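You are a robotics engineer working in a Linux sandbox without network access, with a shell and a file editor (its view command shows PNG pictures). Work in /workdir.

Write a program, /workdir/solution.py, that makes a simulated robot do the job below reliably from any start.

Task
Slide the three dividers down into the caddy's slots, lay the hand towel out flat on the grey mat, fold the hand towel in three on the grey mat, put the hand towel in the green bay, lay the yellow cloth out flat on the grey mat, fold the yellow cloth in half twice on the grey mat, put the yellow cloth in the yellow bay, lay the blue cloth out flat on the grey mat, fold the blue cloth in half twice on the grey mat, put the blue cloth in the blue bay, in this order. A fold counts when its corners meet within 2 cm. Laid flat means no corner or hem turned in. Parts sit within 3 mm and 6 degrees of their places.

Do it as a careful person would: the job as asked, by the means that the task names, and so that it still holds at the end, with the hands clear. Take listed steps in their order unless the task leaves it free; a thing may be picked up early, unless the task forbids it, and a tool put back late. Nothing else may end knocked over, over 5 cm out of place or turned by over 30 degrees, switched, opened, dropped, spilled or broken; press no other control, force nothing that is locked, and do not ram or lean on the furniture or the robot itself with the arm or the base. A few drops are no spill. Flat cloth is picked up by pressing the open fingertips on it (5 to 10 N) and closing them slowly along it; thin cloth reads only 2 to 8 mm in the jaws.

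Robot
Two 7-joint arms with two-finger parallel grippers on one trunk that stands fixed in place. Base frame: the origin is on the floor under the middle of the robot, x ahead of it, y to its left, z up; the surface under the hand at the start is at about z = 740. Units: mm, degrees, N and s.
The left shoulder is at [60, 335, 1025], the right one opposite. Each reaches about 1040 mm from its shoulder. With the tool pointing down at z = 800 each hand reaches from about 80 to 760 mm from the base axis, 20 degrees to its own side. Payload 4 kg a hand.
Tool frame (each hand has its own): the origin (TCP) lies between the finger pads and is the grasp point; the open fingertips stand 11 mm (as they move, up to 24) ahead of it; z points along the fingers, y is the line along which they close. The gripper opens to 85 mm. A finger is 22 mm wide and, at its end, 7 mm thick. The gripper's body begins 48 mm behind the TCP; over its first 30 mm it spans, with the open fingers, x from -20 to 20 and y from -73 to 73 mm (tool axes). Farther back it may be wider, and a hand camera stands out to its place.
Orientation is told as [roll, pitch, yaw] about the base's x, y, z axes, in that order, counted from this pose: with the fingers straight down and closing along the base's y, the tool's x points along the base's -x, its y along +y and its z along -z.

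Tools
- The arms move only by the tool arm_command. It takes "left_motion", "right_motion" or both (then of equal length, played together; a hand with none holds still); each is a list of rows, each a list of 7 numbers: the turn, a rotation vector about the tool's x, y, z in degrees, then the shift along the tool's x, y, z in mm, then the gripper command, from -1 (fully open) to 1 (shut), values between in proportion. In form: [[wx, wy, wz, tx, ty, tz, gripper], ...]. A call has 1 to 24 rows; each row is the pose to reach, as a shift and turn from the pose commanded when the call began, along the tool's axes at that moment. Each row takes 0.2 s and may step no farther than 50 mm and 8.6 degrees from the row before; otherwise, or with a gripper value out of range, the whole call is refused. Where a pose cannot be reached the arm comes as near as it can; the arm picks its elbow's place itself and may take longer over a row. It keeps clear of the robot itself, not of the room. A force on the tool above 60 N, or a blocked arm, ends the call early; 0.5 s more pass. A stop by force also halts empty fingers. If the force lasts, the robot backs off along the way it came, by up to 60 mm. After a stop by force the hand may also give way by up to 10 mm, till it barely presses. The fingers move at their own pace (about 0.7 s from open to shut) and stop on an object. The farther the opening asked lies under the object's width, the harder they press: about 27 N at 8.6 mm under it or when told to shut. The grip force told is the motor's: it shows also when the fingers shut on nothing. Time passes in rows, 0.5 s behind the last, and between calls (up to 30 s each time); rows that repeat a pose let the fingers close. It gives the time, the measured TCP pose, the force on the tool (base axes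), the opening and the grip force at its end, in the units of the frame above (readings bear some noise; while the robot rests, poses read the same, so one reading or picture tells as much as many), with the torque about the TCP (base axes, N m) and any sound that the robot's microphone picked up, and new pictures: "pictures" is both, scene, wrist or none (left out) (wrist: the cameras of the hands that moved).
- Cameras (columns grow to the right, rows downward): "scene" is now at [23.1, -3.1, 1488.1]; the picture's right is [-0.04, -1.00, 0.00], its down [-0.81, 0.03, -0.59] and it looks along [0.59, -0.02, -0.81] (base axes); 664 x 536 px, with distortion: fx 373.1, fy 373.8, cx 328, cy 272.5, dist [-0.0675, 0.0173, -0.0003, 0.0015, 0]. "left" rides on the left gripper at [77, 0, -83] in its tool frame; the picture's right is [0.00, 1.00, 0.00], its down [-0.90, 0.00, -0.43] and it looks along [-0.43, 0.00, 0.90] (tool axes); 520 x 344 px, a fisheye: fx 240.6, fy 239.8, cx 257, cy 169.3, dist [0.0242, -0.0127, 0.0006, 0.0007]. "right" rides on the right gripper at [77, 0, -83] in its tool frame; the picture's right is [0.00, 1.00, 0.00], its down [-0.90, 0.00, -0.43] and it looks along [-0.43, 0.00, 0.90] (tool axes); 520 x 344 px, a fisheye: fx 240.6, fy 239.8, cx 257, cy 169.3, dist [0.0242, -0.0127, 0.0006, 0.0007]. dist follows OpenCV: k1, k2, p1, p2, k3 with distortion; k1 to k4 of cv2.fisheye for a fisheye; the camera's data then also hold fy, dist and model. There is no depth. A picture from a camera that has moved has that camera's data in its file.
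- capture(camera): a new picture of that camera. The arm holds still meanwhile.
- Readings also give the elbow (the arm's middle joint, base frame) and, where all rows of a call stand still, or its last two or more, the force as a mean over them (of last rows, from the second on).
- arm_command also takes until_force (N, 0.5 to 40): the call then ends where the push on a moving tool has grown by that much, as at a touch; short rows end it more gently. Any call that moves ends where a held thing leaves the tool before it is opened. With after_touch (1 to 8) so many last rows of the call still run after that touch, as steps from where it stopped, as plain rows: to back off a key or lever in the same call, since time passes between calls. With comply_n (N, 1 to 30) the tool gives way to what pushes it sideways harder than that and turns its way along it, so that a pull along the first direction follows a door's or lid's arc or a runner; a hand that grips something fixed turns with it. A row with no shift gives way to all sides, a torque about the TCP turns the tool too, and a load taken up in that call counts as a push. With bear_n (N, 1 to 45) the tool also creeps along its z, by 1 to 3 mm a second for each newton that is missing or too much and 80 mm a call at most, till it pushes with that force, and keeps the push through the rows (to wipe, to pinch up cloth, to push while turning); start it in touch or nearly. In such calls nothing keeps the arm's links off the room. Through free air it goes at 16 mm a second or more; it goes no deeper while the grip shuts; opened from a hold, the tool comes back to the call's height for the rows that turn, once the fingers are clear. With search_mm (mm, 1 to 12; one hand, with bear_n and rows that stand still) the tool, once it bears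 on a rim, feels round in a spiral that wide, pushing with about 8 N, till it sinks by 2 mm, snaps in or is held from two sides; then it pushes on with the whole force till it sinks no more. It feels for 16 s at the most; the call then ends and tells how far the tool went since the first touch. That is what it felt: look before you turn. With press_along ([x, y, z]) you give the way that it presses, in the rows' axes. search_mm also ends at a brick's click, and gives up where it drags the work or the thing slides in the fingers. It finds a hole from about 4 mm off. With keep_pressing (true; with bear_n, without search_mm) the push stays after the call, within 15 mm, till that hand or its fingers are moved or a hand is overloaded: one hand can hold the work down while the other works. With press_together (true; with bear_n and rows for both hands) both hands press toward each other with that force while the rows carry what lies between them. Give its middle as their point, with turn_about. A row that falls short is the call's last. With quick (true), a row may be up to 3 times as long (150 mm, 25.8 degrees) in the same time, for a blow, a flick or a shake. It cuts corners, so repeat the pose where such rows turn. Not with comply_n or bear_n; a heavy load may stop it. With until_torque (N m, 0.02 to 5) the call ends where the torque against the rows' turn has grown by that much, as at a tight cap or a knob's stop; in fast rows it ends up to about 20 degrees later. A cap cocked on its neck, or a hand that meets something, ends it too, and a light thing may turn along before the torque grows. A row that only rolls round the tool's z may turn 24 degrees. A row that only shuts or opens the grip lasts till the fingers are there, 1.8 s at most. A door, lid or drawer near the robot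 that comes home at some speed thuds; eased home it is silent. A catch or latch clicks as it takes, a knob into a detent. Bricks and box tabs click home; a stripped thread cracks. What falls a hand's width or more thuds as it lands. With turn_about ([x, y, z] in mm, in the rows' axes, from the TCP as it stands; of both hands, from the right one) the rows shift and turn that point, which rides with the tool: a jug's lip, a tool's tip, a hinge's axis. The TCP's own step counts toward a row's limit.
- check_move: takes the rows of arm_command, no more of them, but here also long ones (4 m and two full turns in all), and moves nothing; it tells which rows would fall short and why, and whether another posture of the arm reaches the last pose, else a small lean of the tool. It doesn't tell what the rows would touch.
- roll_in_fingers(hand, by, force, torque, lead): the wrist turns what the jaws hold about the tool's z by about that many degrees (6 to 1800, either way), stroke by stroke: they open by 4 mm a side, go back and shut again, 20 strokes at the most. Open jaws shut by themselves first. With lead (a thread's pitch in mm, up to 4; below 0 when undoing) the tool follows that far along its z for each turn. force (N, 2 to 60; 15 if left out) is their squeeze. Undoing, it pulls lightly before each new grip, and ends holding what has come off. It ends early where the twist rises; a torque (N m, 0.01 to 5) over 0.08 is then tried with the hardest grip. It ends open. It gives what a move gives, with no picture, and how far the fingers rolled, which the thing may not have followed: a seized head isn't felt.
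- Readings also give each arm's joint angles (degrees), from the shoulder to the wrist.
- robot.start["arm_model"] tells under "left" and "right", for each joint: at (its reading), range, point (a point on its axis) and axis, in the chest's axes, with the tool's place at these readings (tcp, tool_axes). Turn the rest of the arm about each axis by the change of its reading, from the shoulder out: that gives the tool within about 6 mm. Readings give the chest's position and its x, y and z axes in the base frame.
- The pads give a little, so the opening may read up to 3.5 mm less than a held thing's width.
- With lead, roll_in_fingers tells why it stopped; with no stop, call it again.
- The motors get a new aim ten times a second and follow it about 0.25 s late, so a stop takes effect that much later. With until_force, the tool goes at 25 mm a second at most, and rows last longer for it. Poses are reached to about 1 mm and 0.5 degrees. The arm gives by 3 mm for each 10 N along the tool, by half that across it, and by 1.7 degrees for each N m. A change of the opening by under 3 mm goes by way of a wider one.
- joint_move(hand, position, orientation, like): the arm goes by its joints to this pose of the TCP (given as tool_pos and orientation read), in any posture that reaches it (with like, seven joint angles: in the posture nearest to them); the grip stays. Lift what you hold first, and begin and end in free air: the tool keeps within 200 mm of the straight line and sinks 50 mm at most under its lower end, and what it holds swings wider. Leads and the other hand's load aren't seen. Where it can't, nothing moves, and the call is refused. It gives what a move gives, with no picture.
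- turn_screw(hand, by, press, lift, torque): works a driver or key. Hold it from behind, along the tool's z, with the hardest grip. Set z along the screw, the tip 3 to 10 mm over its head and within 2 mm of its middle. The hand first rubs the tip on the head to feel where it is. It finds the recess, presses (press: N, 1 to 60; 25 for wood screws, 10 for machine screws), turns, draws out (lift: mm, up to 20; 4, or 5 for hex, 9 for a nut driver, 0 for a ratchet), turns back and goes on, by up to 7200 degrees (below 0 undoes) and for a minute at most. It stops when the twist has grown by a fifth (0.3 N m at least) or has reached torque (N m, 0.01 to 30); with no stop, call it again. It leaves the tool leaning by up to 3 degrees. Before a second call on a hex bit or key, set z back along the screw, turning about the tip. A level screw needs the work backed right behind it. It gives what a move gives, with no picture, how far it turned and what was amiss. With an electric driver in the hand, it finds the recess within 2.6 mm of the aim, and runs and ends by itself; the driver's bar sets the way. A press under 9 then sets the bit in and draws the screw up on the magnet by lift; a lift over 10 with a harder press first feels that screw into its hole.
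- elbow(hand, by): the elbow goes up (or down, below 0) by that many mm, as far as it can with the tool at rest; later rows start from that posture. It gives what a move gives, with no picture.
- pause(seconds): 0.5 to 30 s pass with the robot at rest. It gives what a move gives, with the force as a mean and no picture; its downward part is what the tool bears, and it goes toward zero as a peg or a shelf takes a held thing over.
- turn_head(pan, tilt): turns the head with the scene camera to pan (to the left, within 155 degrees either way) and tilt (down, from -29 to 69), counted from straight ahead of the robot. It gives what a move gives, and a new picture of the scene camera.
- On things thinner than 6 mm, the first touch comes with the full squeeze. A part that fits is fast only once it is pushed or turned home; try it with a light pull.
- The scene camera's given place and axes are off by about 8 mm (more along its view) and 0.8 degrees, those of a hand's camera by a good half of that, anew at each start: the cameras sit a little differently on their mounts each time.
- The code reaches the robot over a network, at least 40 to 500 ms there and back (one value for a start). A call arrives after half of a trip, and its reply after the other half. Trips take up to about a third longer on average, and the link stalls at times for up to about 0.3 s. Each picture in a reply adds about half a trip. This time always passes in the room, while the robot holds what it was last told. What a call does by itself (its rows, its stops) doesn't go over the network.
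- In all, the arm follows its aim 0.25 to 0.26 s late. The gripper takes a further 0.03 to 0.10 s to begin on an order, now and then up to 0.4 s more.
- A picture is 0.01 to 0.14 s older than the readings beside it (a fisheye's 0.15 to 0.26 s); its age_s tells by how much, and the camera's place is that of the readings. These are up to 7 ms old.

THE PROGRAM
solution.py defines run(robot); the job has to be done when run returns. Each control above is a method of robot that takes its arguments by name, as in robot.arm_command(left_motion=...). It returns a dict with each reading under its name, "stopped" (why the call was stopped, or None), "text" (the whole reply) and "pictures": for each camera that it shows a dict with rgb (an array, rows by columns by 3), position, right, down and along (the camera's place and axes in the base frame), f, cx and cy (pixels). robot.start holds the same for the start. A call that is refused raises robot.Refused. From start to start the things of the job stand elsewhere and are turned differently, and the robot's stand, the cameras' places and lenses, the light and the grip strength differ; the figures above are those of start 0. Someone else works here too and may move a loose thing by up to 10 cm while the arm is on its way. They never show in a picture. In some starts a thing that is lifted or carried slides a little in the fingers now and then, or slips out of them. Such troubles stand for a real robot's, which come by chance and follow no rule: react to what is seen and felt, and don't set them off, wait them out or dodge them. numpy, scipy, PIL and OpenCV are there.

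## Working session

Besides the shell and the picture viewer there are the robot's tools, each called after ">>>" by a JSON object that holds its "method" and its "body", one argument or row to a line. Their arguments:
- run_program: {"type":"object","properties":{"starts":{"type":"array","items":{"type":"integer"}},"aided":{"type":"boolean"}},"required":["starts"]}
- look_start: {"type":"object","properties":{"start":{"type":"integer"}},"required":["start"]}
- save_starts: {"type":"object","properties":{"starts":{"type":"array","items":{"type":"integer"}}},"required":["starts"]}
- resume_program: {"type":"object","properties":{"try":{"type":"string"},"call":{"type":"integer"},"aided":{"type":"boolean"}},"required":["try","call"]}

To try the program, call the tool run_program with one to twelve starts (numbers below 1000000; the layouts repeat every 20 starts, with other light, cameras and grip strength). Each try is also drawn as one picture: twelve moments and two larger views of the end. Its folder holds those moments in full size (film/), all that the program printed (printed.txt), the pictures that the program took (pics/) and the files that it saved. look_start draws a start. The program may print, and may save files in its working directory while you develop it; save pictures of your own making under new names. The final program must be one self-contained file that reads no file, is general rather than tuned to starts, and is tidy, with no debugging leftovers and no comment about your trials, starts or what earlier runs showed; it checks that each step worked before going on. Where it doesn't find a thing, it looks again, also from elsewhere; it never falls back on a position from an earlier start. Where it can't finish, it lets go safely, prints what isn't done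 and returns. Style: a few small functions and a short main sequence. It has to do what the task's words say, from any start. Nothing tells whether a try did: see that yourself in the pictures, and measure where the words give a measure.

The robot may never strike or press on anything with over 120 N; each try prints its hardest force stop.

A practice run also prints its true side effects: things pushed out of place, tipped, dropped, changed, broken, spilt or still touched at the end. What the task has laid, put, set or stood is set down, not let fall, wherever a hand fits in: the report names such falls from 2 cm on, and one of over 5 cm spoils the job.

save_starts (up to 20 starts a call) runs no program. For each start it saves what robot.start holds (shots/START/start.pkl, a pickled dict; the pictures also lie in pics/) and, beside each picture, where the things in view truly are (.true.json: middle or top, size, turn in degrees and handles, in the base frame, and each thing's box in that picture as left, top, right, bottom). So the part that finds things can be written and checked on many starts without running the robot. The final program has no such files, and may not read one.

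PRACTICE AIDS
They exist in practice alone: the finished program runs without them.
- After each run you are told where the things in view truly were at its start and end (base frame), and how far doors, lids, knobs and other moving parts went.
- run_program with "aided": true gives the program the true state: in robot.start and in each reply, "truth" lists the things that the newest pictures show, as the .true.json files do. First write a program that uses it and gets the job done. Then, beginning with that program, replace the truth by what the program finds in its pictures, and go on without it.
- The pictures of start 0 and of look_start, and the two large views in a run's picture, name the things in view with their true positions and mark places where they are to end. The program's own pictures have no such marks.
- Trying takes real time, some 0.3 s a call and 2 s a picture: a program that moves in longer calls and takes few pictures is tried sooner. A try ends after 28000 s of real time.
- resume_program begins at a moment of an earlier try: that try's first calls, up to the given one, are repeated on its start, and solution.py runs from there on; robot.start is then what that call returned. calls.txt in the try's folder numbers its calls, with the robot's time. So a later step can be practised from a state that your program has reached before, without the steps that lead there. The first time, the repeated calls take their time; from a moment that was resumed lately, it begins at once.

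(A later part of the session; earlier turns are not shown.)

```bash
cd /workdir && wc -l src/*.py exp/e6.py && cat src/base.py src/rig.py
```

```text
  133 src/base.py
  227 src/caddy.py
  350 src/cloth.py
  101 src/dev.py
  298 src/dividers.py
   48 src/main.py
  212 src/rig.py
  154 src/sight.py
  127 src/vision.py
  113 exp/e6.py
 1763 total
"""Slides three dividers into the caddy, then spreads, folds and stows the hand towel and two cloths.

Lengths are in mm and angles in degrees. A hand's pose is [x, y, z, roll, pitch, yaw], as the robot reads it;
a thing's pose on the table is [x, y, yaw].
"""
from collections import namedtuple
from itertools import combinations, permutations, product

import cv2
import numpy as np
from scipy import ndimage
from scipy.optimize import least_squares, minimize
from scipy.spatial.transform import Rotation

HANDS = ("left", "right")
SIDE = {"left": 1, "right": -1}
SHOULDER = {"left": np.array([60.0, 335.0, 1025.0]), "right": np.array([60.0, -335.0, 1025.0])}
PARK = {"left": np.array([330.0, 560.0, 1020.0, 0, 0, 130.0]), "right": np.array([380.0, -400.0, 1020.0, 0, 0, -110.0])}
STANDBY = np.array([340.0, -200.0, 1000.0, 0, 0, -30.0])       # where the right hand waits while the left one works
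UPPER_ARM, FOREARM, WRIST = 421.0, 314.0, 310.0
ARM_SPAN = 718.0                    # the farthest that a wrist is sent from its shoulder
TIP = 23.0                          # the nearly shut fingertips stand this far ahead of the TCP
OPEN = 85.0
GRIPPER = np.array([(0, 0, 0, 22), (0, 45, -55, 28), (0, -45, -55, 28), (77, 0, -85, 35), (0, 0, -110, 48), (-42, 0, -122, 28),
                    (55, 0, -170, 42), (0, 0, -175, 52), (0, 0, -240, 58)], float)       # balls in the tool's frame


class Trouble(Exception):
    """A step did not work out."""


# ---------------------------------------------------------------- geometry

def heading(degrees):
    return np.array([np.cos(np.radians(degrees)), np.sin(np.radians(degrees))])


def bearing(vector):
    return np.degrees(np.arctan2(vector[1], vector[0]))


def wrap(degrees, period=360):
    return (degrees + period / 2) % period - period / 2


def length(vectors):
    return np.linalg.norm(vectors, axis=-1)


def unit(vector):
    return vector / (length(vector) + 1e-9)


def placed(pose, points):
    """Plane points, given in the frame of a thing at pose, in the base frame."""
    c, s = heading(pose[2])
    return np.asarray(points, float) @ np.array([[c, s], [-s, c]]) + pose[:2]


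def local(pose, points):
    """The inverse of placed."""
    return placed([0, 0, -pose[2]], np.asarray(points, float)[..., :2] - pose[:2])


def box(middle, way, depth, breadth):
    """The corners of a rectangle that is so deep along way."""
    return placed([*middle, way], np.array([(1, 1), (-1, 1), (-1, -1), (1, -1)]) * (depth / 2, breadth / 2))


def at_height(points, z):
    points = np.asarray(points, float)[..., :2]
    return np.concatenate([points, np.broadcast_to(z, points.shape[:-1])[..., None]], -1)


def grid(low, high, cell):
    return np.stack(np.meshgrid(*[np.arange(a, b + cell / 2, cell) for a, b in zip(low, high)], indexing="ij"), -1)


def tool_axes(pose):
    (cr, cp, cy), (sr, sp, sy) = heading(np.asarray(pose[3:], float))
    return np.array([[-cy * cp, cy * sp * sr - sy * cr, -cy * sp * cr - sy * sr],
                     [-sy * cp, sy * sp * sr + cy * cr, -sy * sp * cr + cy * sr],
                     [sp, cp * sr, -cp * cr]])


def shifted(pose, dx=0.0, dy=0.0, dz=0.0):
    return np.asarray(pose, float) + [dx, dy, dz, 0, 0, 0]


def wind(hand, pose):
    """How far the wrist is wound, 0 to 360: at either end its last joint meets a stop."""
    return (SIDE[hand] * (pose[5] - bearing(pose[:2] - SHOULDER[hand][:2])) + 10) % 360


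def winding(hand, before, after):
    """By how much the short turn from one pose to another winds the wrist."""
    swing = wrap(bearing(after[:2] - SHOULDER[hand][:2]) - bearing(before[:2] - SHOULDER[hand][:2]))
    return SIDE[hand] * (wrap(after[5] - before[5]) - swing)


def limbs(hand, pose):
    """Where the wrist and the elbow are, with the elbow up."""
    wrist = pose[:3] - WRIST * tool_axes(pose)[:, 2]
    arm = wrist - SHOULDER[hand]
    span = length(arm)
    cosine = (span ** 2 + UPPER_ARM ** 2 - FOREARM ** 2) / (2 * span * UPPER_ARM)
    slope = np.arcsin(arm[2] / span) + np.arccos(np.clip(cosine, -1, 1))
    return wrist, SHOULDER[hand] + UPPER_ARM * np.array([*np.cos(slope) * unit(arm[:2]), np.sin(slope)])


def strain(hand, pose):
    """0 for a pose that the arm reaches with ease and its elbow up, else about how many mm or degrees are lacking."""
    wrist, elbow = limbs(hand, pose)
    span, bend = length(wrist - SHOULDER[hand]), np.degrees(np.arccos(unit(pose[:3] - wrist) @ unit(wrist - elbow)))
    return max(span - ARM_SPAN, 0) + max(275 - span, 0) + max(abs(wind(hand, pose) - 183) - 150, 0) + max(bend - 108, 0)


def balls(hand, pose, elbow=None):
    """Balls, as rows of middle and radius, that cover a gripper and its arm; larger ones if the elbow isn't given."""
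    wrist, raised = limbs(hand, pose)
    wrist, elbow = ([*wrist, 68], [*raised, 98]) if elbow is None else ([*wrist, 62], [*elbow, 80])
    tool = np.column_stack([pose[:3] + GRIPPER[:, :3] @ tool_axes(pose).T, GRIPPER[:, 3]])
    return np.vstack([tool, np.linspace(wrist, elbow, 5), np.linspace([*SHOULDER[hand], 70], elbow, 4, False)])


def other(hand):
    return HANDS[hand == "left"]


def overlaps(left, right):
    """How deep each ball of one arm lies in each ball of the other."""
    left, right = left[..., :, None, :], right[..., None, :, :]
    return left[..., 3] + right[..., 3] - length(left[..., :3] - right[..., :3])


# ---------------------------------------------------------------- the robot

class Arm:
    """An arm's joints, for foreseeing where its elbow goes."""

    def __init__(self, model, chest):
        self.zero, self.axes, self.tool = np.array(model["at"]), np.array(model["axis"]), np.array(model["tool_axes"]).T
        self.stops = np.transpose(model["range"])
        self.links = np.diff([*model["point"], model["tcp"]], axis=0, prepend=[np.negative(chest)])

    def elbows(self, angles, poses):
        """The elbow's places as the tool goes through these poses with the least turning of the joints."""
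        found = []
        for pose in np.repeat(poses, 2, axis=0):
            frames = [np.eye(3)]
            for turn in Rotation.from_rotvec(self.axes * (angles - self.zero)[:, None], degrees=True).as_matrix():
                frames.append(frames[-1] @ turn)
            points = np.einsum("nij,nj->ni", frames, self.links).cumsum(0)
            axes = np.einsum("nij,nj->ni", frames[:-1], self.axes)
            rates = np.vstack([np.cross(axes, points[-1] - points[:-1]).T / 300, axes.T])
            error = [*(pose[:3] - points[-1]) / 300, *Rotation.from_matrix(tool_axes(pose) @ (frames[-1] @ self.tool).T).as_rotvec()]
            change = np.degrees(rates.T @ np.linalg.solve(rates @ rates.T + 2e-3 * np.eye(6), error))
            angles = np.clip(angles + change.clip(-12, 12), *self.stops)
            found.append(points[3])
        return found[1::2]


def in_steps(paths, speed):
    """Paths of equally many poses, cut into steps that take one row each."""
    steps = [np.diff(path, axis=0) for path in paths]
    counts = np.max([np.maximum(length(s[:, :3]) / (0.2 * speed), length(s[:, 3:]) / 7.0) for s in steps], axis=0)
    marks = np.concatenate([[0], *[i + np.arange(1, n + 1) / n for i, n in enumerate(np.ceil(counts - 0.02).clip(1))]])
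    return [np.column_stack([np.interp(marks, range(len(path)), column) for column in path.T]) for path in paths]


def schedule(costs):
    """The cheapest way from the first corner of a table to the last, going on by a row, a column or both; and its cost."""
    best = {(0, 0): (0.0, [(0, 0)])}
    for i, j in list(np.ndindex(costs.shape))[1:]:
        cost, way = min((best[at] for at in ((i - 1, j - 1), (i - 1, j), (i, j - 1)) if at in best), key=lambda b: b[0])
        best[i, j] = cost + costs[i, j], way + [(i, j)]
    return best[costs.shape[0] - 1, costs.shape[1] - 1]


class Rig:
    """The robot, driven by poses in the base frame."""

    def __init__(self, robot):
        self.robot, self.last = robot, robot.start
        self.opening = dict.fromkeys(HANDS, OPEN)
        self.mounts = {camera: np.zeros(6) for camera in (*HANDS, "scene")}
        self.arms = {hand: Arm(robot.start["arm_model"][hand], robot.start["chest position"]) for hand in HANDS}
        self.seats = {}
        for hand in HANDS:
            picture, pose = robot.start["pictures"][hand], self.pose(hand)
            self.seats[hand] = np.array([picture["position"] - pose[:3], *[picture[k] for k in AXES]]) @ tool_axes(pose)

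    def pose(self, hand):
        return np.array([*self.last[hand + "_tool_pos"], *self.last[hand + "_orientation"]], float)

    def width(self, hand):
        return self.last[hand + "_width"]

    def holds(self, hand):
        return self.opening[hand] == 0 and self.width(hand) > 0.7

    def force(self, hand):
        return np.array(self.last.get(hand + "_mean force", self.last[hand + "_contact_force"]), float)

    def unwound(self, hand, poses):
        """The hand's pose and then these, with yaws that lead the wrist round the way that is free."""
        path = np.vstack([self.pose(hand), poses])
        winds = np.array([wind(hand, pose) for pose in path])
        guess = 185 - self.last[hand + "_joint angles"][6]
        winds[0] = guess + wrap(winds[0] - guess)
        for i in range(1, len(path)):
            short = wrap(path[i, 5] - path[i - 1, 5])
            near = winds[i - 1] + SIDE[hand] * short
            winds[i] = near + wrap(winds[i] - near) if abs(short) < 20 else winds[i]
            path[i, 5] = path[i - 1, 5] + short + SIDE[hand] * 360 * round((winds[i] - near) / 360)
        return path

    def move(self, goals, speed=220.0, opening=None, rest=0, **options):
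        """Takes the hands together through their poses (one or a list each). Tells why it stopped early, or None."""
        paths = dict(zip(goals, in_steps([self.unwound(hand, poses) for hand, poses in goals.items()], speed)))
        count = len(paths[next(iter(goals))]) - 1
        order = np.arange(1, count + rest + 1).clip(0, count)
        self.opening.update({hand: opening for hand in goals if opening is not None})
        for part in np.array_split(order, -(-len(order) // 24)):
            if self.command({hand: self.rows(hand, path[part]) for hand, path in paths.items()}, **options):
                break
        return self.last["stopped"]

    def sweep(self, hand, path):
        """The arm's balls at each pose of a path."""
        elbows = self.arms[hand].elbows(np.array(self.last[hand + "_joint angles"]), path)
        return np.array([balls(hand, *step) for step in zip(path, elbows)])

    def clash(self, goals):
        """How far the arms would run into each other on a move through these poses."""
        paths = dict(zip(goals, in_steps([self.unwound(hand, poses) for hand, poses in goals.items()], 240)))
        depth = overlaps(*[self.sweep(hand, paths.get(hand, [self.pose(hand)])) for hand in HANDS]).max((1, 2))
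        return depth.max() - max(depth[0] - 5, 0)

    def route(self, goals):
        """Poses, row by row, that take both hands to their goals past each other; and how near that brings the arms."""
        options = {hand: [] for hand in HANDS}
        for hand, goal in goals.items():
            ends = self.pose(hand), goal
            asides = [shifted(end, *unit(PARK[hand][:2] - end[:2]) * min(length(PARK[hand][:2] - end[:2]), 160), 30) for end in ends]
            for poses in ([goal], [asides[0], goal], [asides[1], goal], [*asides, goal]):
                path, = in_steps([self.unwound(hand, poses)], 240)
                options[hand].append((path, self.sweep(hand, path)))
        plans = []
        for (left, left_balls), (right, right_balls) in product(*options.values()):
            depth = overlaps(left_balls[:, None], right_balls[None]).max((2, 3))
            cost, way = schedule(1 + ((depth + 25).clip(0) / 12) ** 2)
            i, j = np.transpose(way)
            plans.append((cost, {"left": left[i[1:]], "right": right[j[1:]]}, depth[i, j].max() - max(depth[0, 0], 0)))
            if depth[i, j].max() < -25:
                break
        return min(plans, key=lambda plan: plan[0])[1:]

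    def swing(self, hand, pose):
        """Takes a hand through free air to a pose, into the posture with the elbow up, which plain moves drift away from."""
        like = [-SIDE[hand] * bearing(pose[:2] - SHOULDER[hand][:2]) - 10, 35, -12, 85, 5, 60, 185 - wind(hand, pose)]
        try:
            self.last = self.robot.joint_move(hand=hand, position=pose[:3].tolist(), orientation=wrap(pose[3:]).tolist(),
                                              like=list(map(float, like)))
        except self.robot.Refused:
            self.move({hand: pose})

    def rows(self, hand, poses):
        """Rows for arm_command; if the arm lags far behind the first pose, the gap is closed bit by bit."""
        now = self.pose(hand)
        axes, rows = tool_axes(now), []
        for pose in np.asarray(poses):
            turn = Rotation.from_matrix(axes.T @ tool_axes(pose)).as_rotvec(degrees=True)
            row = np.concatenate([turn, (pose[:3] - now[:3]) @ axes])
            before = rows[-1] if rows else np.zeros(6)
            step = row - before
            rows.append(before + step / max(1.0, length(step[:3]) / 8.4, length(step[3:]) / 49.0))
        return [[*map(float, row), grip_command(self.opening[hand])] for row in rows]

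    def command(self, rows, **options):
        try:
            self.last = self.robot.arm_command(**{hand + "_motion": r for hand, r in rows.items()}, **options)
        except self.robot.Refused as refusal:
            raise Trouble(f"a move was refused: {refusal}") from None
        return self.last["stopped"]

    def grip(self, hands, opening, rows=2, slides=None, **options):
        """Moves the fingers to an opening over so many rows, with the hands at rest or sliding level by slides."""
        motions = {}
        for hand in hands:
            slide = np.append(slides[hand] if slides else (0, 0), 0) @ tool_axes(self.pose(hand))
            steps = np.linspace([0, 0, 0, self.opening[hand]], [*slide, opening], rows + 1)[[*range(1, rows + 1), -1]]
            motions[hand] = [[0.0, 0.0, 0.0, *map(float, step[:3]), grip_command(step[3])] for step in steps]
            self.opening[hand] = opening
        return self.command(motions, **options)

    def settle(self, *hands):
        """Brings an elbow that has drifted aside back up."""
        for hand in hands:
            drift = limbs(hand, self.pose(hand))[1] - self.last[hand + "_elbow"]
            if length(drift) > 70:
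                self.last = self.robot.elbow(hand=hand, by=float(max(drift[2], 0) + 5))

    def picture(self, camera):
        """A new picture; a hand's camera is placed by the hand's own reading, so that seeing and moving agree."""
        picture = dict(self.robot.capture(camera=camera)["pictures"][camera])
        if camera in HANDS:
            pose = self.pose(camera)
            seat = self.seats[camera] @ tool_axes(pose).T
            picture.update(zip(AXES, seat[1:]), position=pose[:3] + seat[0])
        return picture

    def look(self, camera):
        return View(self.picture(camera), self.mounts[camera])

    def head_views(self):
        """Views of the head's camera: straight ahead, to both sides, and ahead again."""
        for turn in (None, (25, 50), (-25, 50), (0, 54)):
            if turn or abs(self.last["head pan, tilt"][0]) > 12:
                pan, tilt = turn or (0, 54)
                self.last = self.robot.turn_head(pan=pan, tilt=tilt)
            yield self.look("scene")

    def viewpoint(self, hand, eye, yaw, pitch=0.0):
        """The hand's pose that has its camera at eye."""
        pose = np.array([0, 0, 0, 0, pitch, yaw], float)
        pose[:3] = eye - tool_axes(pose) @ self.seats[hand][0]
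        return pose

    def overlook(self, hand, point, height, yaw, pitch=0.0, aim=16.0):
        """The hand's pose that has its camera so high over a point, which it sees aim degrees off the fingers' line."""
        back = height * np.tan(np.radians(aim - pitch)) * heading(yaw)
        return self.viewpoint(hand, point + np.array([*-back, height]), yaw, pitch)

    def travel(self, goals, clear, **options):
        """Moves the hands by way of the height clear, or higher."""
        routes = {}
        for hand, goal in goals.items():
            now = self.pose(hand)
            routes[hand] = [shifted(now, dz=max(clear - now[2], 0)), shifted(goal, dz=max(clear - goal[2], 0)), goal]
        return self.move(routes, **options)


def grip_command(opening):
    return float(np.clip(1 - 2 * opening / OPEN, -1, 1))
```

```bash
cd /workdir && cat src/cloth.py src/main.py
```

```text
# ---------------------------------------------------------------- handling cloth

HEM = 50.0                          # so much of the cloth stands up between the fingers in a pinch at its edge
ASIDE = 15.0                        # a pinch's distance from a corner
WORK = np.array([405.0, 130.0])     # cloth is laid out as near to here as there is room
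# Where the fingers meet, the line that they close along, and their first opening. With a slant, the hand leans
# outward by so much and only the outer finger slides; without one, both do.
Pinch = namedtuple("Pinch", "point outward jaw slant")


def at_edge(point, outward, hem=HEM, slant=4.0):
    """A pinch with one finger on the cloth and one on the mat beside it."""
    return Pinch(point - hem * heading(outward), outward, hem + 8, slant)


def leans_to(aim):
    """The way that an aim leans, as a vector; an aim is a pose of the fingertips."""
    return np.sign(aim[3]) * heading(aim[5] - 90)


def centre(aims):
    return np.mean([aim[:2] for aim in aims.values()], 0)


def fingertips(pose, sign=1):
    """The pose of the fingertips from the TCP's; with sign -1 the other way round."""
    return shifted(pose, *sign * TIP * tool_axes(pose)[:, 2])


def lacks(room, poses):
    """By how much these hands' poses are out of reach, too near the things in the room and too near each other."""
    covers = [balls(hand, pose) for hand, pose in poses.items()]
    found = [[strain(hand, pose) for hand, pose in poses.items()], room.intrusions(np.vstack([cover[1:9] for cover in covers]))]
    return np.concatenate(found + ([overlaps(*covers).ravel()] if covers[1:] else [])).clip(0)


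def leaning(room, aims, roll_cost=1.0):
    """Poses that have the fingertips at their aims and lean otherwise only if they must; and how awkward they are."""
    def poses(leans):
        return {hand: fingertips(aims[hand] + [0, 0, 0, *lean, 0], -1) for hand, lean in zip(aims, leans.reshape(-1, 2))}

    costs = np.tile([roll_cost / 4, 1 / 4], len(aims))
    fit = least_squares(lambda leans: np.concatenate([2 * lacks(room, poses(leans)), costs * leans]),
                        np.full(len(costs), 3.0) * (costs < 1), x_scale=1.0, ftol=1e-3, max_nfev=25)
    return poses(fit.x), length(fit.fun)


def course(aims, keys, way):
    """Aims for hands that move as one. A key is their middle's x, y and height, their turn, and their lean toward way."""
    keys = np.array(keys, float)
    steps = np.vstack([keys[:1], *[np.linspace(a, b, 2 + int(abs(b[3] - a[3]) / 35))[1:] for a, b in zip(keys, keys[1:])]])
    return [{hand: np.array([*placed([x, y, turn], aim[:2] - centre(aims)), aim[2] + height,
                             lean * np.sign(wrap(aim[5] + keys[-1, 3] - way)), 0, aim[5] + turn]) for hand, aim in aims.items()}
            for x, y, height, turn, lean in steps]


def slope(end, way, turn, hang, run, lean):
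    """Keys that let hanging cloth come to rest, and then lay it down along way over a run that ends at end."""
    heights = [hang + 30] * 3 + [*np.linspace(hang + 10, 17, 5)]
    return [(*end - (1 - k) * run * heading(way), height, turn, lean * (0.3 + 0.7 * k))
            for k, height in zip((0, 0, 0, 0, 0.25, 0.5, 0.75, 1), heights)]


def site(room, way, depth, breadth):
    """The middle of a free place for a cloth that is so deep along way."""
    return room.free_spot(np.abs(placed([0, 0, way], (depth / 2, breadth / 2))) + (15, 70), WORK)


def free_turn(hand, aim, point, yaw):
    """The turn that takes a hand from an aim to this yaw at point, the way round that its wrist allows."""
    goal = np.array([*point, 0, 0, 0, yaw])
    return wrap(yaw - aim[5]) + SIDE[hand] * (wind(hand, goal) - wind(hand, aim) - winding(hand, aim, goal))


def plan(room, pinches, route, orders=None):
    """The best aims for these pinches, and what speaks against them; route gives the course that follows from aims."""
    plans = []
    for order, turns in product(orders or permutations(HANDS, len(pinches)), product((90, -90), repeat=len(pinches))):
        aims, cost = {}, 0
        for hand, turn, (point, outward, jaw, slant) in zip(order, turns, pinches):
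            aims[hand] = np.array([*point, room.mat, slant * turn / 90, 0, outward + turn])
            under = placed([*point + leans_to(aims[hand]) * jaw / 2, outward], grid((-1, -1), (1, 1), 0.25) * (jaw / 2 + 13, 14))
            cost += 100 * lookup(np.float32(room.blocked), TABLE, under).mean()
            cost += 0.01 * abs(wind(hand, aims[hand]) - wind(hand, room.rig.pose(hand)))
        if all(strain(hand, aim) < 250 and 28 < wind(hand, aim) < 338 for hand, aim in aims.items()):
            steps = [aims, *route(aims)]
            for hand, aim in aims.items():
                winds = wind(hand, aim) + np.cumsum([winding(hand, a[hand], b[hand]) for a, b in zip(steps, steps[1:])])
                cost += max(np.abs(winds - 183).max() - 145, 0) / 2
            cost += leaning(room, aims, 20)[1] + 0.3 * sum(leaning(room, step)[1] for step in steps[:-6:-4])
            plans.append((cost, aims))
    return min(plans, key=lambda found: found[0], default=(np.inf, None))


def pinch(room, aims, jaw, force=10):
    """Presses the open fingertips on the cloth, shuts them slowly and lifts a little."""
    rig, receded = room.rig, 0.0022 * max(jaw ** 2 - 2500, 0)
    poses = {hand: shifted(pose, *leans_to(aims[hand]) * jaw / 2, -receded) for hand, pose in leaning(room, aims, 20)[0].items()}
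    room.reach({hand: shifted(pose, dz=65) for hand, pose in poses.items()}, jaw)
    if rig.move({hand: shifted(pose, dz=26) for hand, pose in poses.items()}, 120):
        raise Trouble("a hand was stopped on its way to the cloth")
    rig.move({hand: shifted(pose, dz=1) for hand, pose in poses.items()}, 25, until_force=5)
    rig.grip(aims, jaw, rows=3, bear_n=force)
    for _ in range(3):
        rig.opening.update({hand: min(rig.width(hand), jaw) for hand in aims})
        slides = {hand: -leans_to(aim) * rig.opening[hand] / 2 for hand, aim in aims.items()}
        if not rig.grip(aims, 0, max(int(max(rig.opening[hand] for hand in aims) / 4.5), 1), slides, bear_n=force):
            break
    rig.move({hand: shifted(rig.pose(hand), dz=13) for hand in aims}, 60, rest=1)
    check_hold(rig, aims)


def check_hold(rig, hands):
    if not all(rig.holds(hand) for hand in hands):
        raise Trouble("the cloth is not in the fingers")


def carry(room, steps, speed, **options):
    """Takes the fingertips, with the cloth in them, through a course; a wrist that would meet its stop turns less."""
    rig = room.rig
    rig.settle(*steps[0])
    goals = {hand: [rig.pose(hand)] for hand in steps[0]}
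    for aims in steps:
        for hand, aim in aims.items():
            there = wind(hand, goals[hand][-1]) + winding(hand, goals[hand][-1], aim)
            aim[5] += SIDE[hand] * (np.clip(there, 36, 330) - there)
        for hand, pose in leaning(room, aims)[0].items():
            goals[hand].append(pose)
    goals = {hand: poses[1:] for hand, poses in goals.items()}
    if rig.clash(goals) > 8:
        raise Trouble("the arms would meet")
    stopped = rig.move(goals, speed, **options)
    check_hold(rig, goals)
    if stopped and "until_force" not in options:
        raise Trouble("a hand was stopped with the cloth")


def lay(room, steps, speed, gape=30):
    """Carries the cloth through a course and lets go; each hand draws off the way it leans, and the hem falls that way."""
    rig = room.rig
    carry(room, steps, speed, rest=1)
    rig.grip(steps[-1], gape, rows=1)
    rig.move({hand: [shifted(rig.pose(hand), *ahead * leans_to(aim), up) for ahead, up in ((15, 30), (25, 90))]
              for hand, aim in steps[-1].items()}, 150)


def shift(room, pinches, route, speed, orders=None, force=10, gape=30):
    """Pinches the cloth, carries it along a route and lets go."""
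    cost, aims = plan(room, pinches, route, orders)
    if cost > 30:
        raise Trouble("the cloth lies awkwardly")
    pinch(room, aims, pinches[0].jaw, force)
    lay(room, route(aims), speed, gape)


# ---------------------------------------------------------------- spreading

def detour(room, start, end):
    """A point that leads from start to end round the caddy, as far as that is worth the way."""
    def cost(via):
        line = np.vstack([np.linspace(start, via, 30), np.linspace(via, end, 30)])
        over = (np.abs(local(room.caddy, line)) < CADDY_HALF + 45).all(1).mean()
        return (length(via - start) + length(end - via)) * (1 + 3 * over)

    corners = box(room.caddy[:2], room.caddy[2], *2 * CADDY_HALF + 120)
    return min([(start + end) / 2, *corners[corners[:, 0] > 300]], key=cost)


def drawing_out(room, colour, aims):
    """The course on which one hand lets the cloth hang and draws it out along the mat, which brings a corner out."""
    (hand, aim), = aims.items()
    hang = length(SIZES[colour]) - HEM
    run = min(hang + 130, 470 if hand == "left" else 370)
    end = room.free_spot((100, run / 2 + 30), WORK) + (0, run / 2)
    turn, via = free_turn(hand, aim, end, 180 * (aim[3] <= 0)), detour(room, aim[:2], end - (0, run))
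    return course(aims, [(*aim[:2], hang / 2, 0, 0), (*aim[:2], hang + 45, 0, 0), (*via, hang + 45, turn / 2, 0),
                         *slope(end, 90, turn, hang, run, 30)], 90)


def spread_by_one(room, colour, aims):
    steps, depth = drawing_out(room, colour, aims), length(SIZES[colour])
    lay(room, steps, 220)
    return box(centre(steps[-1]) + (0, HEM - depth / 2), 90, depth, 180)


def line_of(aims):
    """The way from the right hand to the left one, and their distance."""
    apart = (aims["left"] - aims["right"])[:2]
    return 90 + wrap(bearing(apart) - 90), length(apart)


def abreast(aims, span):
    """Two hands' aims, but so far apart and with the fingers closing across the line through them."""
    line = line_of(aims)[0]
    return {hand: np.array([*centre(aims) + SIDE[hand] * span / 2 * heading(line), *aim[2:5], aim[5] + wrap(line - aim[5], 180)])
            for hand, aim in aims.items()}


def laying_out(room, colour, aims, first):
    """The course from a first key on which two hands lay the cloth out; and where it then lies.

    Thin cloth is laid with its pinched hems pointing back, for only then do they fall outward.
    """
    (long, short), (line, span) = SIZES[colour], line_of(aims)
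    depth = short if span > 255 else long if abs(span + 2 * ASIDE - short) < 16 else length(SIZES[colour]) - 20
    reverse = long == short and sum(map(leans_to, aims.values())) @ heading(line - 90) > 0.5
    goal, way, run = (90, 0, 225) if span > 255 else (180, -90, 275) if reverse else (0, -90, 345)
    breadth = max(span + 2 * ASIDE, short)
    middle = site(room, way, depth, breadth)
    keys = slope(middle + (depth / 2 - HEM) * heading(way), way, goal - line, depth - HEM, run, 45)
    return course(aims, [first, *keys], way), box(middle, way, depth, breadth)


def spread_by_two(room, colour, aims):
    """Lets the cloth hang from two pinches, draws it taut between them and lays it out along the mat."""
    (line, span), hang = line_of(aims), length(SIZES[colour]) - HEM
    middle, spot, turn = centre(aims), room.free_spot((120, 150), WORK + (0, 90)), np.clip(line, 45, 135) - line
    keys = [(*middle + (spot - middle) * k ** 2, hang * min(1.4 * k, 1), turn * k ** 2, 0) for k in (0.35, 0.7, 1)]
    carry(room, course(abreast(aims, max(span - 12, 125)), keys, 0), 220)
    carry(room, course(abreast(aims, hang), keys[-1:], 0), 25, until_force=2)
    span = line_of({hand: fingertips(room.rig.pose(hand)) for hand in HANDS})[1] - 7
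    steps, rim = laying_out(room, colour, abreast(aims, span), keys[-1])
    lay(room, steps, 190)
    return rim


def edge_holds(colour, outline):
    """For a nearly flat cloth: the ends of each edge, worth more if it is whole and has a corner that is turned in."""
    figure = outline.figure(90)
    for a, b in zip(figure, np.roll(figure, -1, 0)):
        blunt = max(length(outline.nearest(corner) - corner) for corner in (a, b))
        worth = 10 * np.exp(min(blunt, 12) / 3 - np.abs(length(b - a) - SIZES[colour]).min() / 12)
        yield worth, [at_edge(point, bearing(b - a) - 90) for point in (a + 19 * unit(b - a), b - 19 * unit(b - a))]


def corner_holds(colour, outline):
    """Pairs of corners, and corners with a stretch of edge, each with how likely lifting them is to spread the cloth."""
    corners, (long, short), aside = outline.corners()[:6], SIZES[colour], int(ASIDE) + 1
    for a, b in combinations(corners, 2):
        span, line = length(a.tip - b.tip), bearing(a.tip - b.tip)
        ends = [min(c.at - aside, c.at + aside, key=lambda at: abs(heading(outline.edge(at)[1] - line)[0])) for c in (a, b)]
        straight = outline.bow(a.at, a.at + int(wrap(b.at - a.at, len(outline.rim)))) < 16
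        edge = 8 if straight and abs(span - short) < 14 else 5 if straight and abs(span - long) < 14 else 0.3 if span > long + 14 else 1
        if span > 130:
            yield (a.score + 0.08) * (b.score + 0.08) * edge, [at_edge(*outline.edge(at)) for at in ends]
    for corner, k in product(corners[:3], (1, -1)):
        runs = [run for run in range(150, 240, 15) if outline.bow(corner.at, corner.at + k * run) < 11]
        if runs:
            yield 0.6 * corner.score ** 1.5 * runs[-1] / 200, [at_edge(*outline.edge(corner.at + k * r)) for r in (aside, runs[-1] - 14)]


def holds(colour, outline):
    """Ways to take hold of a cloth that is to be spread, as their worth and their pinches."""
    share, misfit, corners = outline.area / SIZES[colour].prod(), outline.misfit(), outline.corners()[:3]
    for corner, k in product(corners, (16, -16)):
        yield 0.12 * (corner.score + 0.08), [at_edge(*outline.edge(corner.at + k))]
    if share > 0.86 and misfit < 30:
        yield from edge_holds(colour, outline)
    elif share < 0.56 and misfit < 15:          # folded: only its top layer is taken
        for corner in corners:
            outward = outline.edge(corner.at)[1]
            yield corner.score + 0.2, [Pinch(corner.tip - 68 * heading(outward), outward, 44, 4)]
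    else:
        yield from corner_holds(colour, outline)


def spread(room, colour, outline):
    """Lifts the cloth by the most promising one or two places and lays it out again. Tells where it lies."""
    def route(aims):
        if len(aims) == 1:
            return drawing_out(room, colour, aims)
        return laying_out(room, colour, abreast(aims, line_of(aims)[1]), (*centre(aims), 200, 0, 0))[0]

    options = [(worth * room.chance.lognormal(0, 0.3), pinches) for worth, pinches in holds(colour, outline)]
    best, choice = 0, None
    for worth, pinches in sorted(options, key=lambda option: -option[0]):
        if worth > best:
            cost, aims = plan(room, pinches, route)
            if worth * np.exp(-cost / 12) > best:
                best, choice = worth * np.exp(-cost / 12), (aims, pinches[0].jaw)
    if choice is None:
        raise Trouble(f"the {colour} cloth is out of reach")
    pinch(room, *choice)
    return (spread_by_two if len(choice[0]) == 2 else spread_by_one)(room, colour, choice[0])


def put_down(room, colour):
    """Ends a move that went wrong: cloth that is still aloft is laid down by one hand."""
    rig = room.rig
    aloft = [hand for hand in HANDS if rig.holds(hand) and rig.pose(hand)[2] > room.mat + 80][:1]
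    shut = [hand for hand in HANDS if rig.opening[hand] < 20 and hand not in aloft]
    if shut:
        rig.grip(shut, 45, rows=1)
    for hand in aloft:
        room.reach({hand: rig.pose(hand)})
        spread_by_one(room, colour, {hand: np.array([*fingertips(rig.pose(hand))[:2], room.mat, 0, 0, rig.pose(hand)[5]])})


# ---------------------------------------------------------------- folding and stowing

def crease(outline, way, share, jaw=48):
    """Pinches near both ends of a line across way, this share of the way from the rear edge; the cloth's depth and breadth."""
    rear_left, rear_right, front_right, front_left = outline.figure(way)
    left, right = rear_left + share * (front_left - rear_left), rear_right + share * (front_right - rear_right)
    pinches = [Pinch(end + k * ASIDE * unit(left - right), bearing(left - right) - 90, jaw, 0) for end, k in ((left, -1), (right, 1))]
    return pinches, length(front_left + front_right - rear_left - rear_right) / 2, length(left - right)


def fold_in_half(room, colour, outline, way=-90, jaw=48, force=10):
    """Lifts the cloth by its middle line and lays both halves down together, with the fold toward way."""
    pinches, depth, breadth = crease(outline, way, 0.5, jaw)
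    hang, middle = (depth - jaw) / 2, site(room, way, depth / 2, breadth)
    keys = slope(middle + (depth / 4 - jaw / 2) * heading(way), way, wrap(way - pinches[0].outward), hang, hang + 35, 30)
    shift(room, pinches, lambda aims: course(aims, [(*centre(aims), k * hang, 0, 0) for k in (0.6, 1.2)] + keys, way), 115, force=force)
    return box(middle, way, depth / 2, breadth)


def fold_in_three(room, colour, outline):
    """Lifts the towel by the line at a third, lays its long part out and turns the rest back onto that."""
    pinches, depth, breadth = crease(outline, 90, 1 / 3)
    middle, turn, hang = site(room, 90, depth / 3, breadth) + (0, 30), wrap(90 - pinches[0].outward), depth * 2 / 3 - 22
    x, tail = middle - (0, depth / 6)
    path = [*[(-40, hang + 25, 0)] * 3, (-40, hang + 8, 0), (70, 138, 0), (185, 60, 0), (150, 88, 5), (118, 100, 10),
            (75, 76, 20), (42, 48, 28), (20, 24, 30)]
    keys = [(x, tail + ahead, height, turn, lean) for ahead, height, lean in path]
    shift(room, pinches, lambda aims: course(aims, [(*centre(aims), k * hang, 0, 0) for k in (0.5, 0.8)] + keys, -90), 120)
    return box(middle, 90, depth / 3, breadth)


def stow_towel(room, colour, outline):
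    """Carries the folded towel by both ends and sets it down in its bay."""
    def route(aims):
        turn, high = along - line_of(aims)[0], RIM + 60
        steps = course(aims, [(*centre(aims), high, 0, 6), *[(*bay, high, turn, 10)] * 3, (*bay, FLOOR + 20, turn, 20)], along)
        return [{hand: aim * [1, 1, 1, SIDE[hand], 1, 1] for hand, aim in step.items()} for step in steps]

    view_bay(room, colour)
    bay, along, figure = placed(room.caddy, BAYS[colour][0]), 90 + wrap(room.caddy[2], 180), outline.figure(0)
    ends = [at_edge(outline.nearest((a + b) / 2), bearing(b - a) - 90, 45) for a, b in (figure[:2], figure[2:])]
    shift(room, ends, route, 120, [("right", "left")], gape=40)


def fold_again(room, colour, outline):
    return fold_in_half(room, colour, outline, 0, 66)


def stow_square(room, colour, outline):
    pass


# ---------------------------------------------------------------- the job

NAMES = {"green": "the hand towel", "yellow": "the yellow cloth", "blue": "the blue cloth"}
# A shape that a cloth goes through: its sides along y and x, by how much they may fall short and be over,
# how far its outline may stray from straight sides, and the step that leads on from it.
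Stage = namedtuple("Stage", "sides short over misfit step")


def stages(colour):
    if colour == "green":
        return [Stage(SIZES[colour], 11, 12, 6.5, fold_in_three), Stage((116, 246), 14, 11, 12, stow_towel)]
    return [Stage(SIZES[colour], 11, 12, 6.5, fold_in_half), Stage((122, 245), 12, 8, 8, fold_again),
            Stage((120, 118), 14, 11, 14, stow_square)]


def has_shape(outline, stage, slack=0.0):
    excess = outline.sides() - np.tile(stage.sides, 2)
    return -stage.short < excess.min() and excess.max() < stage.over and outline.misfit() < stage.misfit + slack


def put_away(room, colour):
    """Lays a cloth out, folds it and stows it; whenever it doesn't have the shape that is due, it is laid out anew."""
    shapes, due, rim, near_misses, done = stages(colour), 0, None, 0, []
    room.blocked[:] = False
    for _ in range(60):
        try:
            put_down(room, colour)
            outline, rim = view_cloth(room, colour, rim), None
            slack = np.clip(0.7 * (near_misses - 3), 0, 4)
            stage = next((k for k in (due, due - 1) if 0 <= k < len(shapes) and has_shape(outline, shapes[k], slack * (k == 0))), None)
            stage = None if done[-3:] == [stage] * 3 else stage
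            near_misses = near_misses + has_shape(outline, shapes[0], 5) if stage is None else 0
            done.append(stage)
            due, step = (0, spread) if stage is None else (stage + 1, shapes[stage].step)
            rim = step(room, colour, outline)
            if due == len(shapes) and is_stowed(room, colour):
                return
        except Trouble as trouble:
            rim = None
            print("Trying again:", trouble)
    raise Trouble("too many attempts")


def is_stowed(room, colour):
    view_bay(room, colour)
    return True
```

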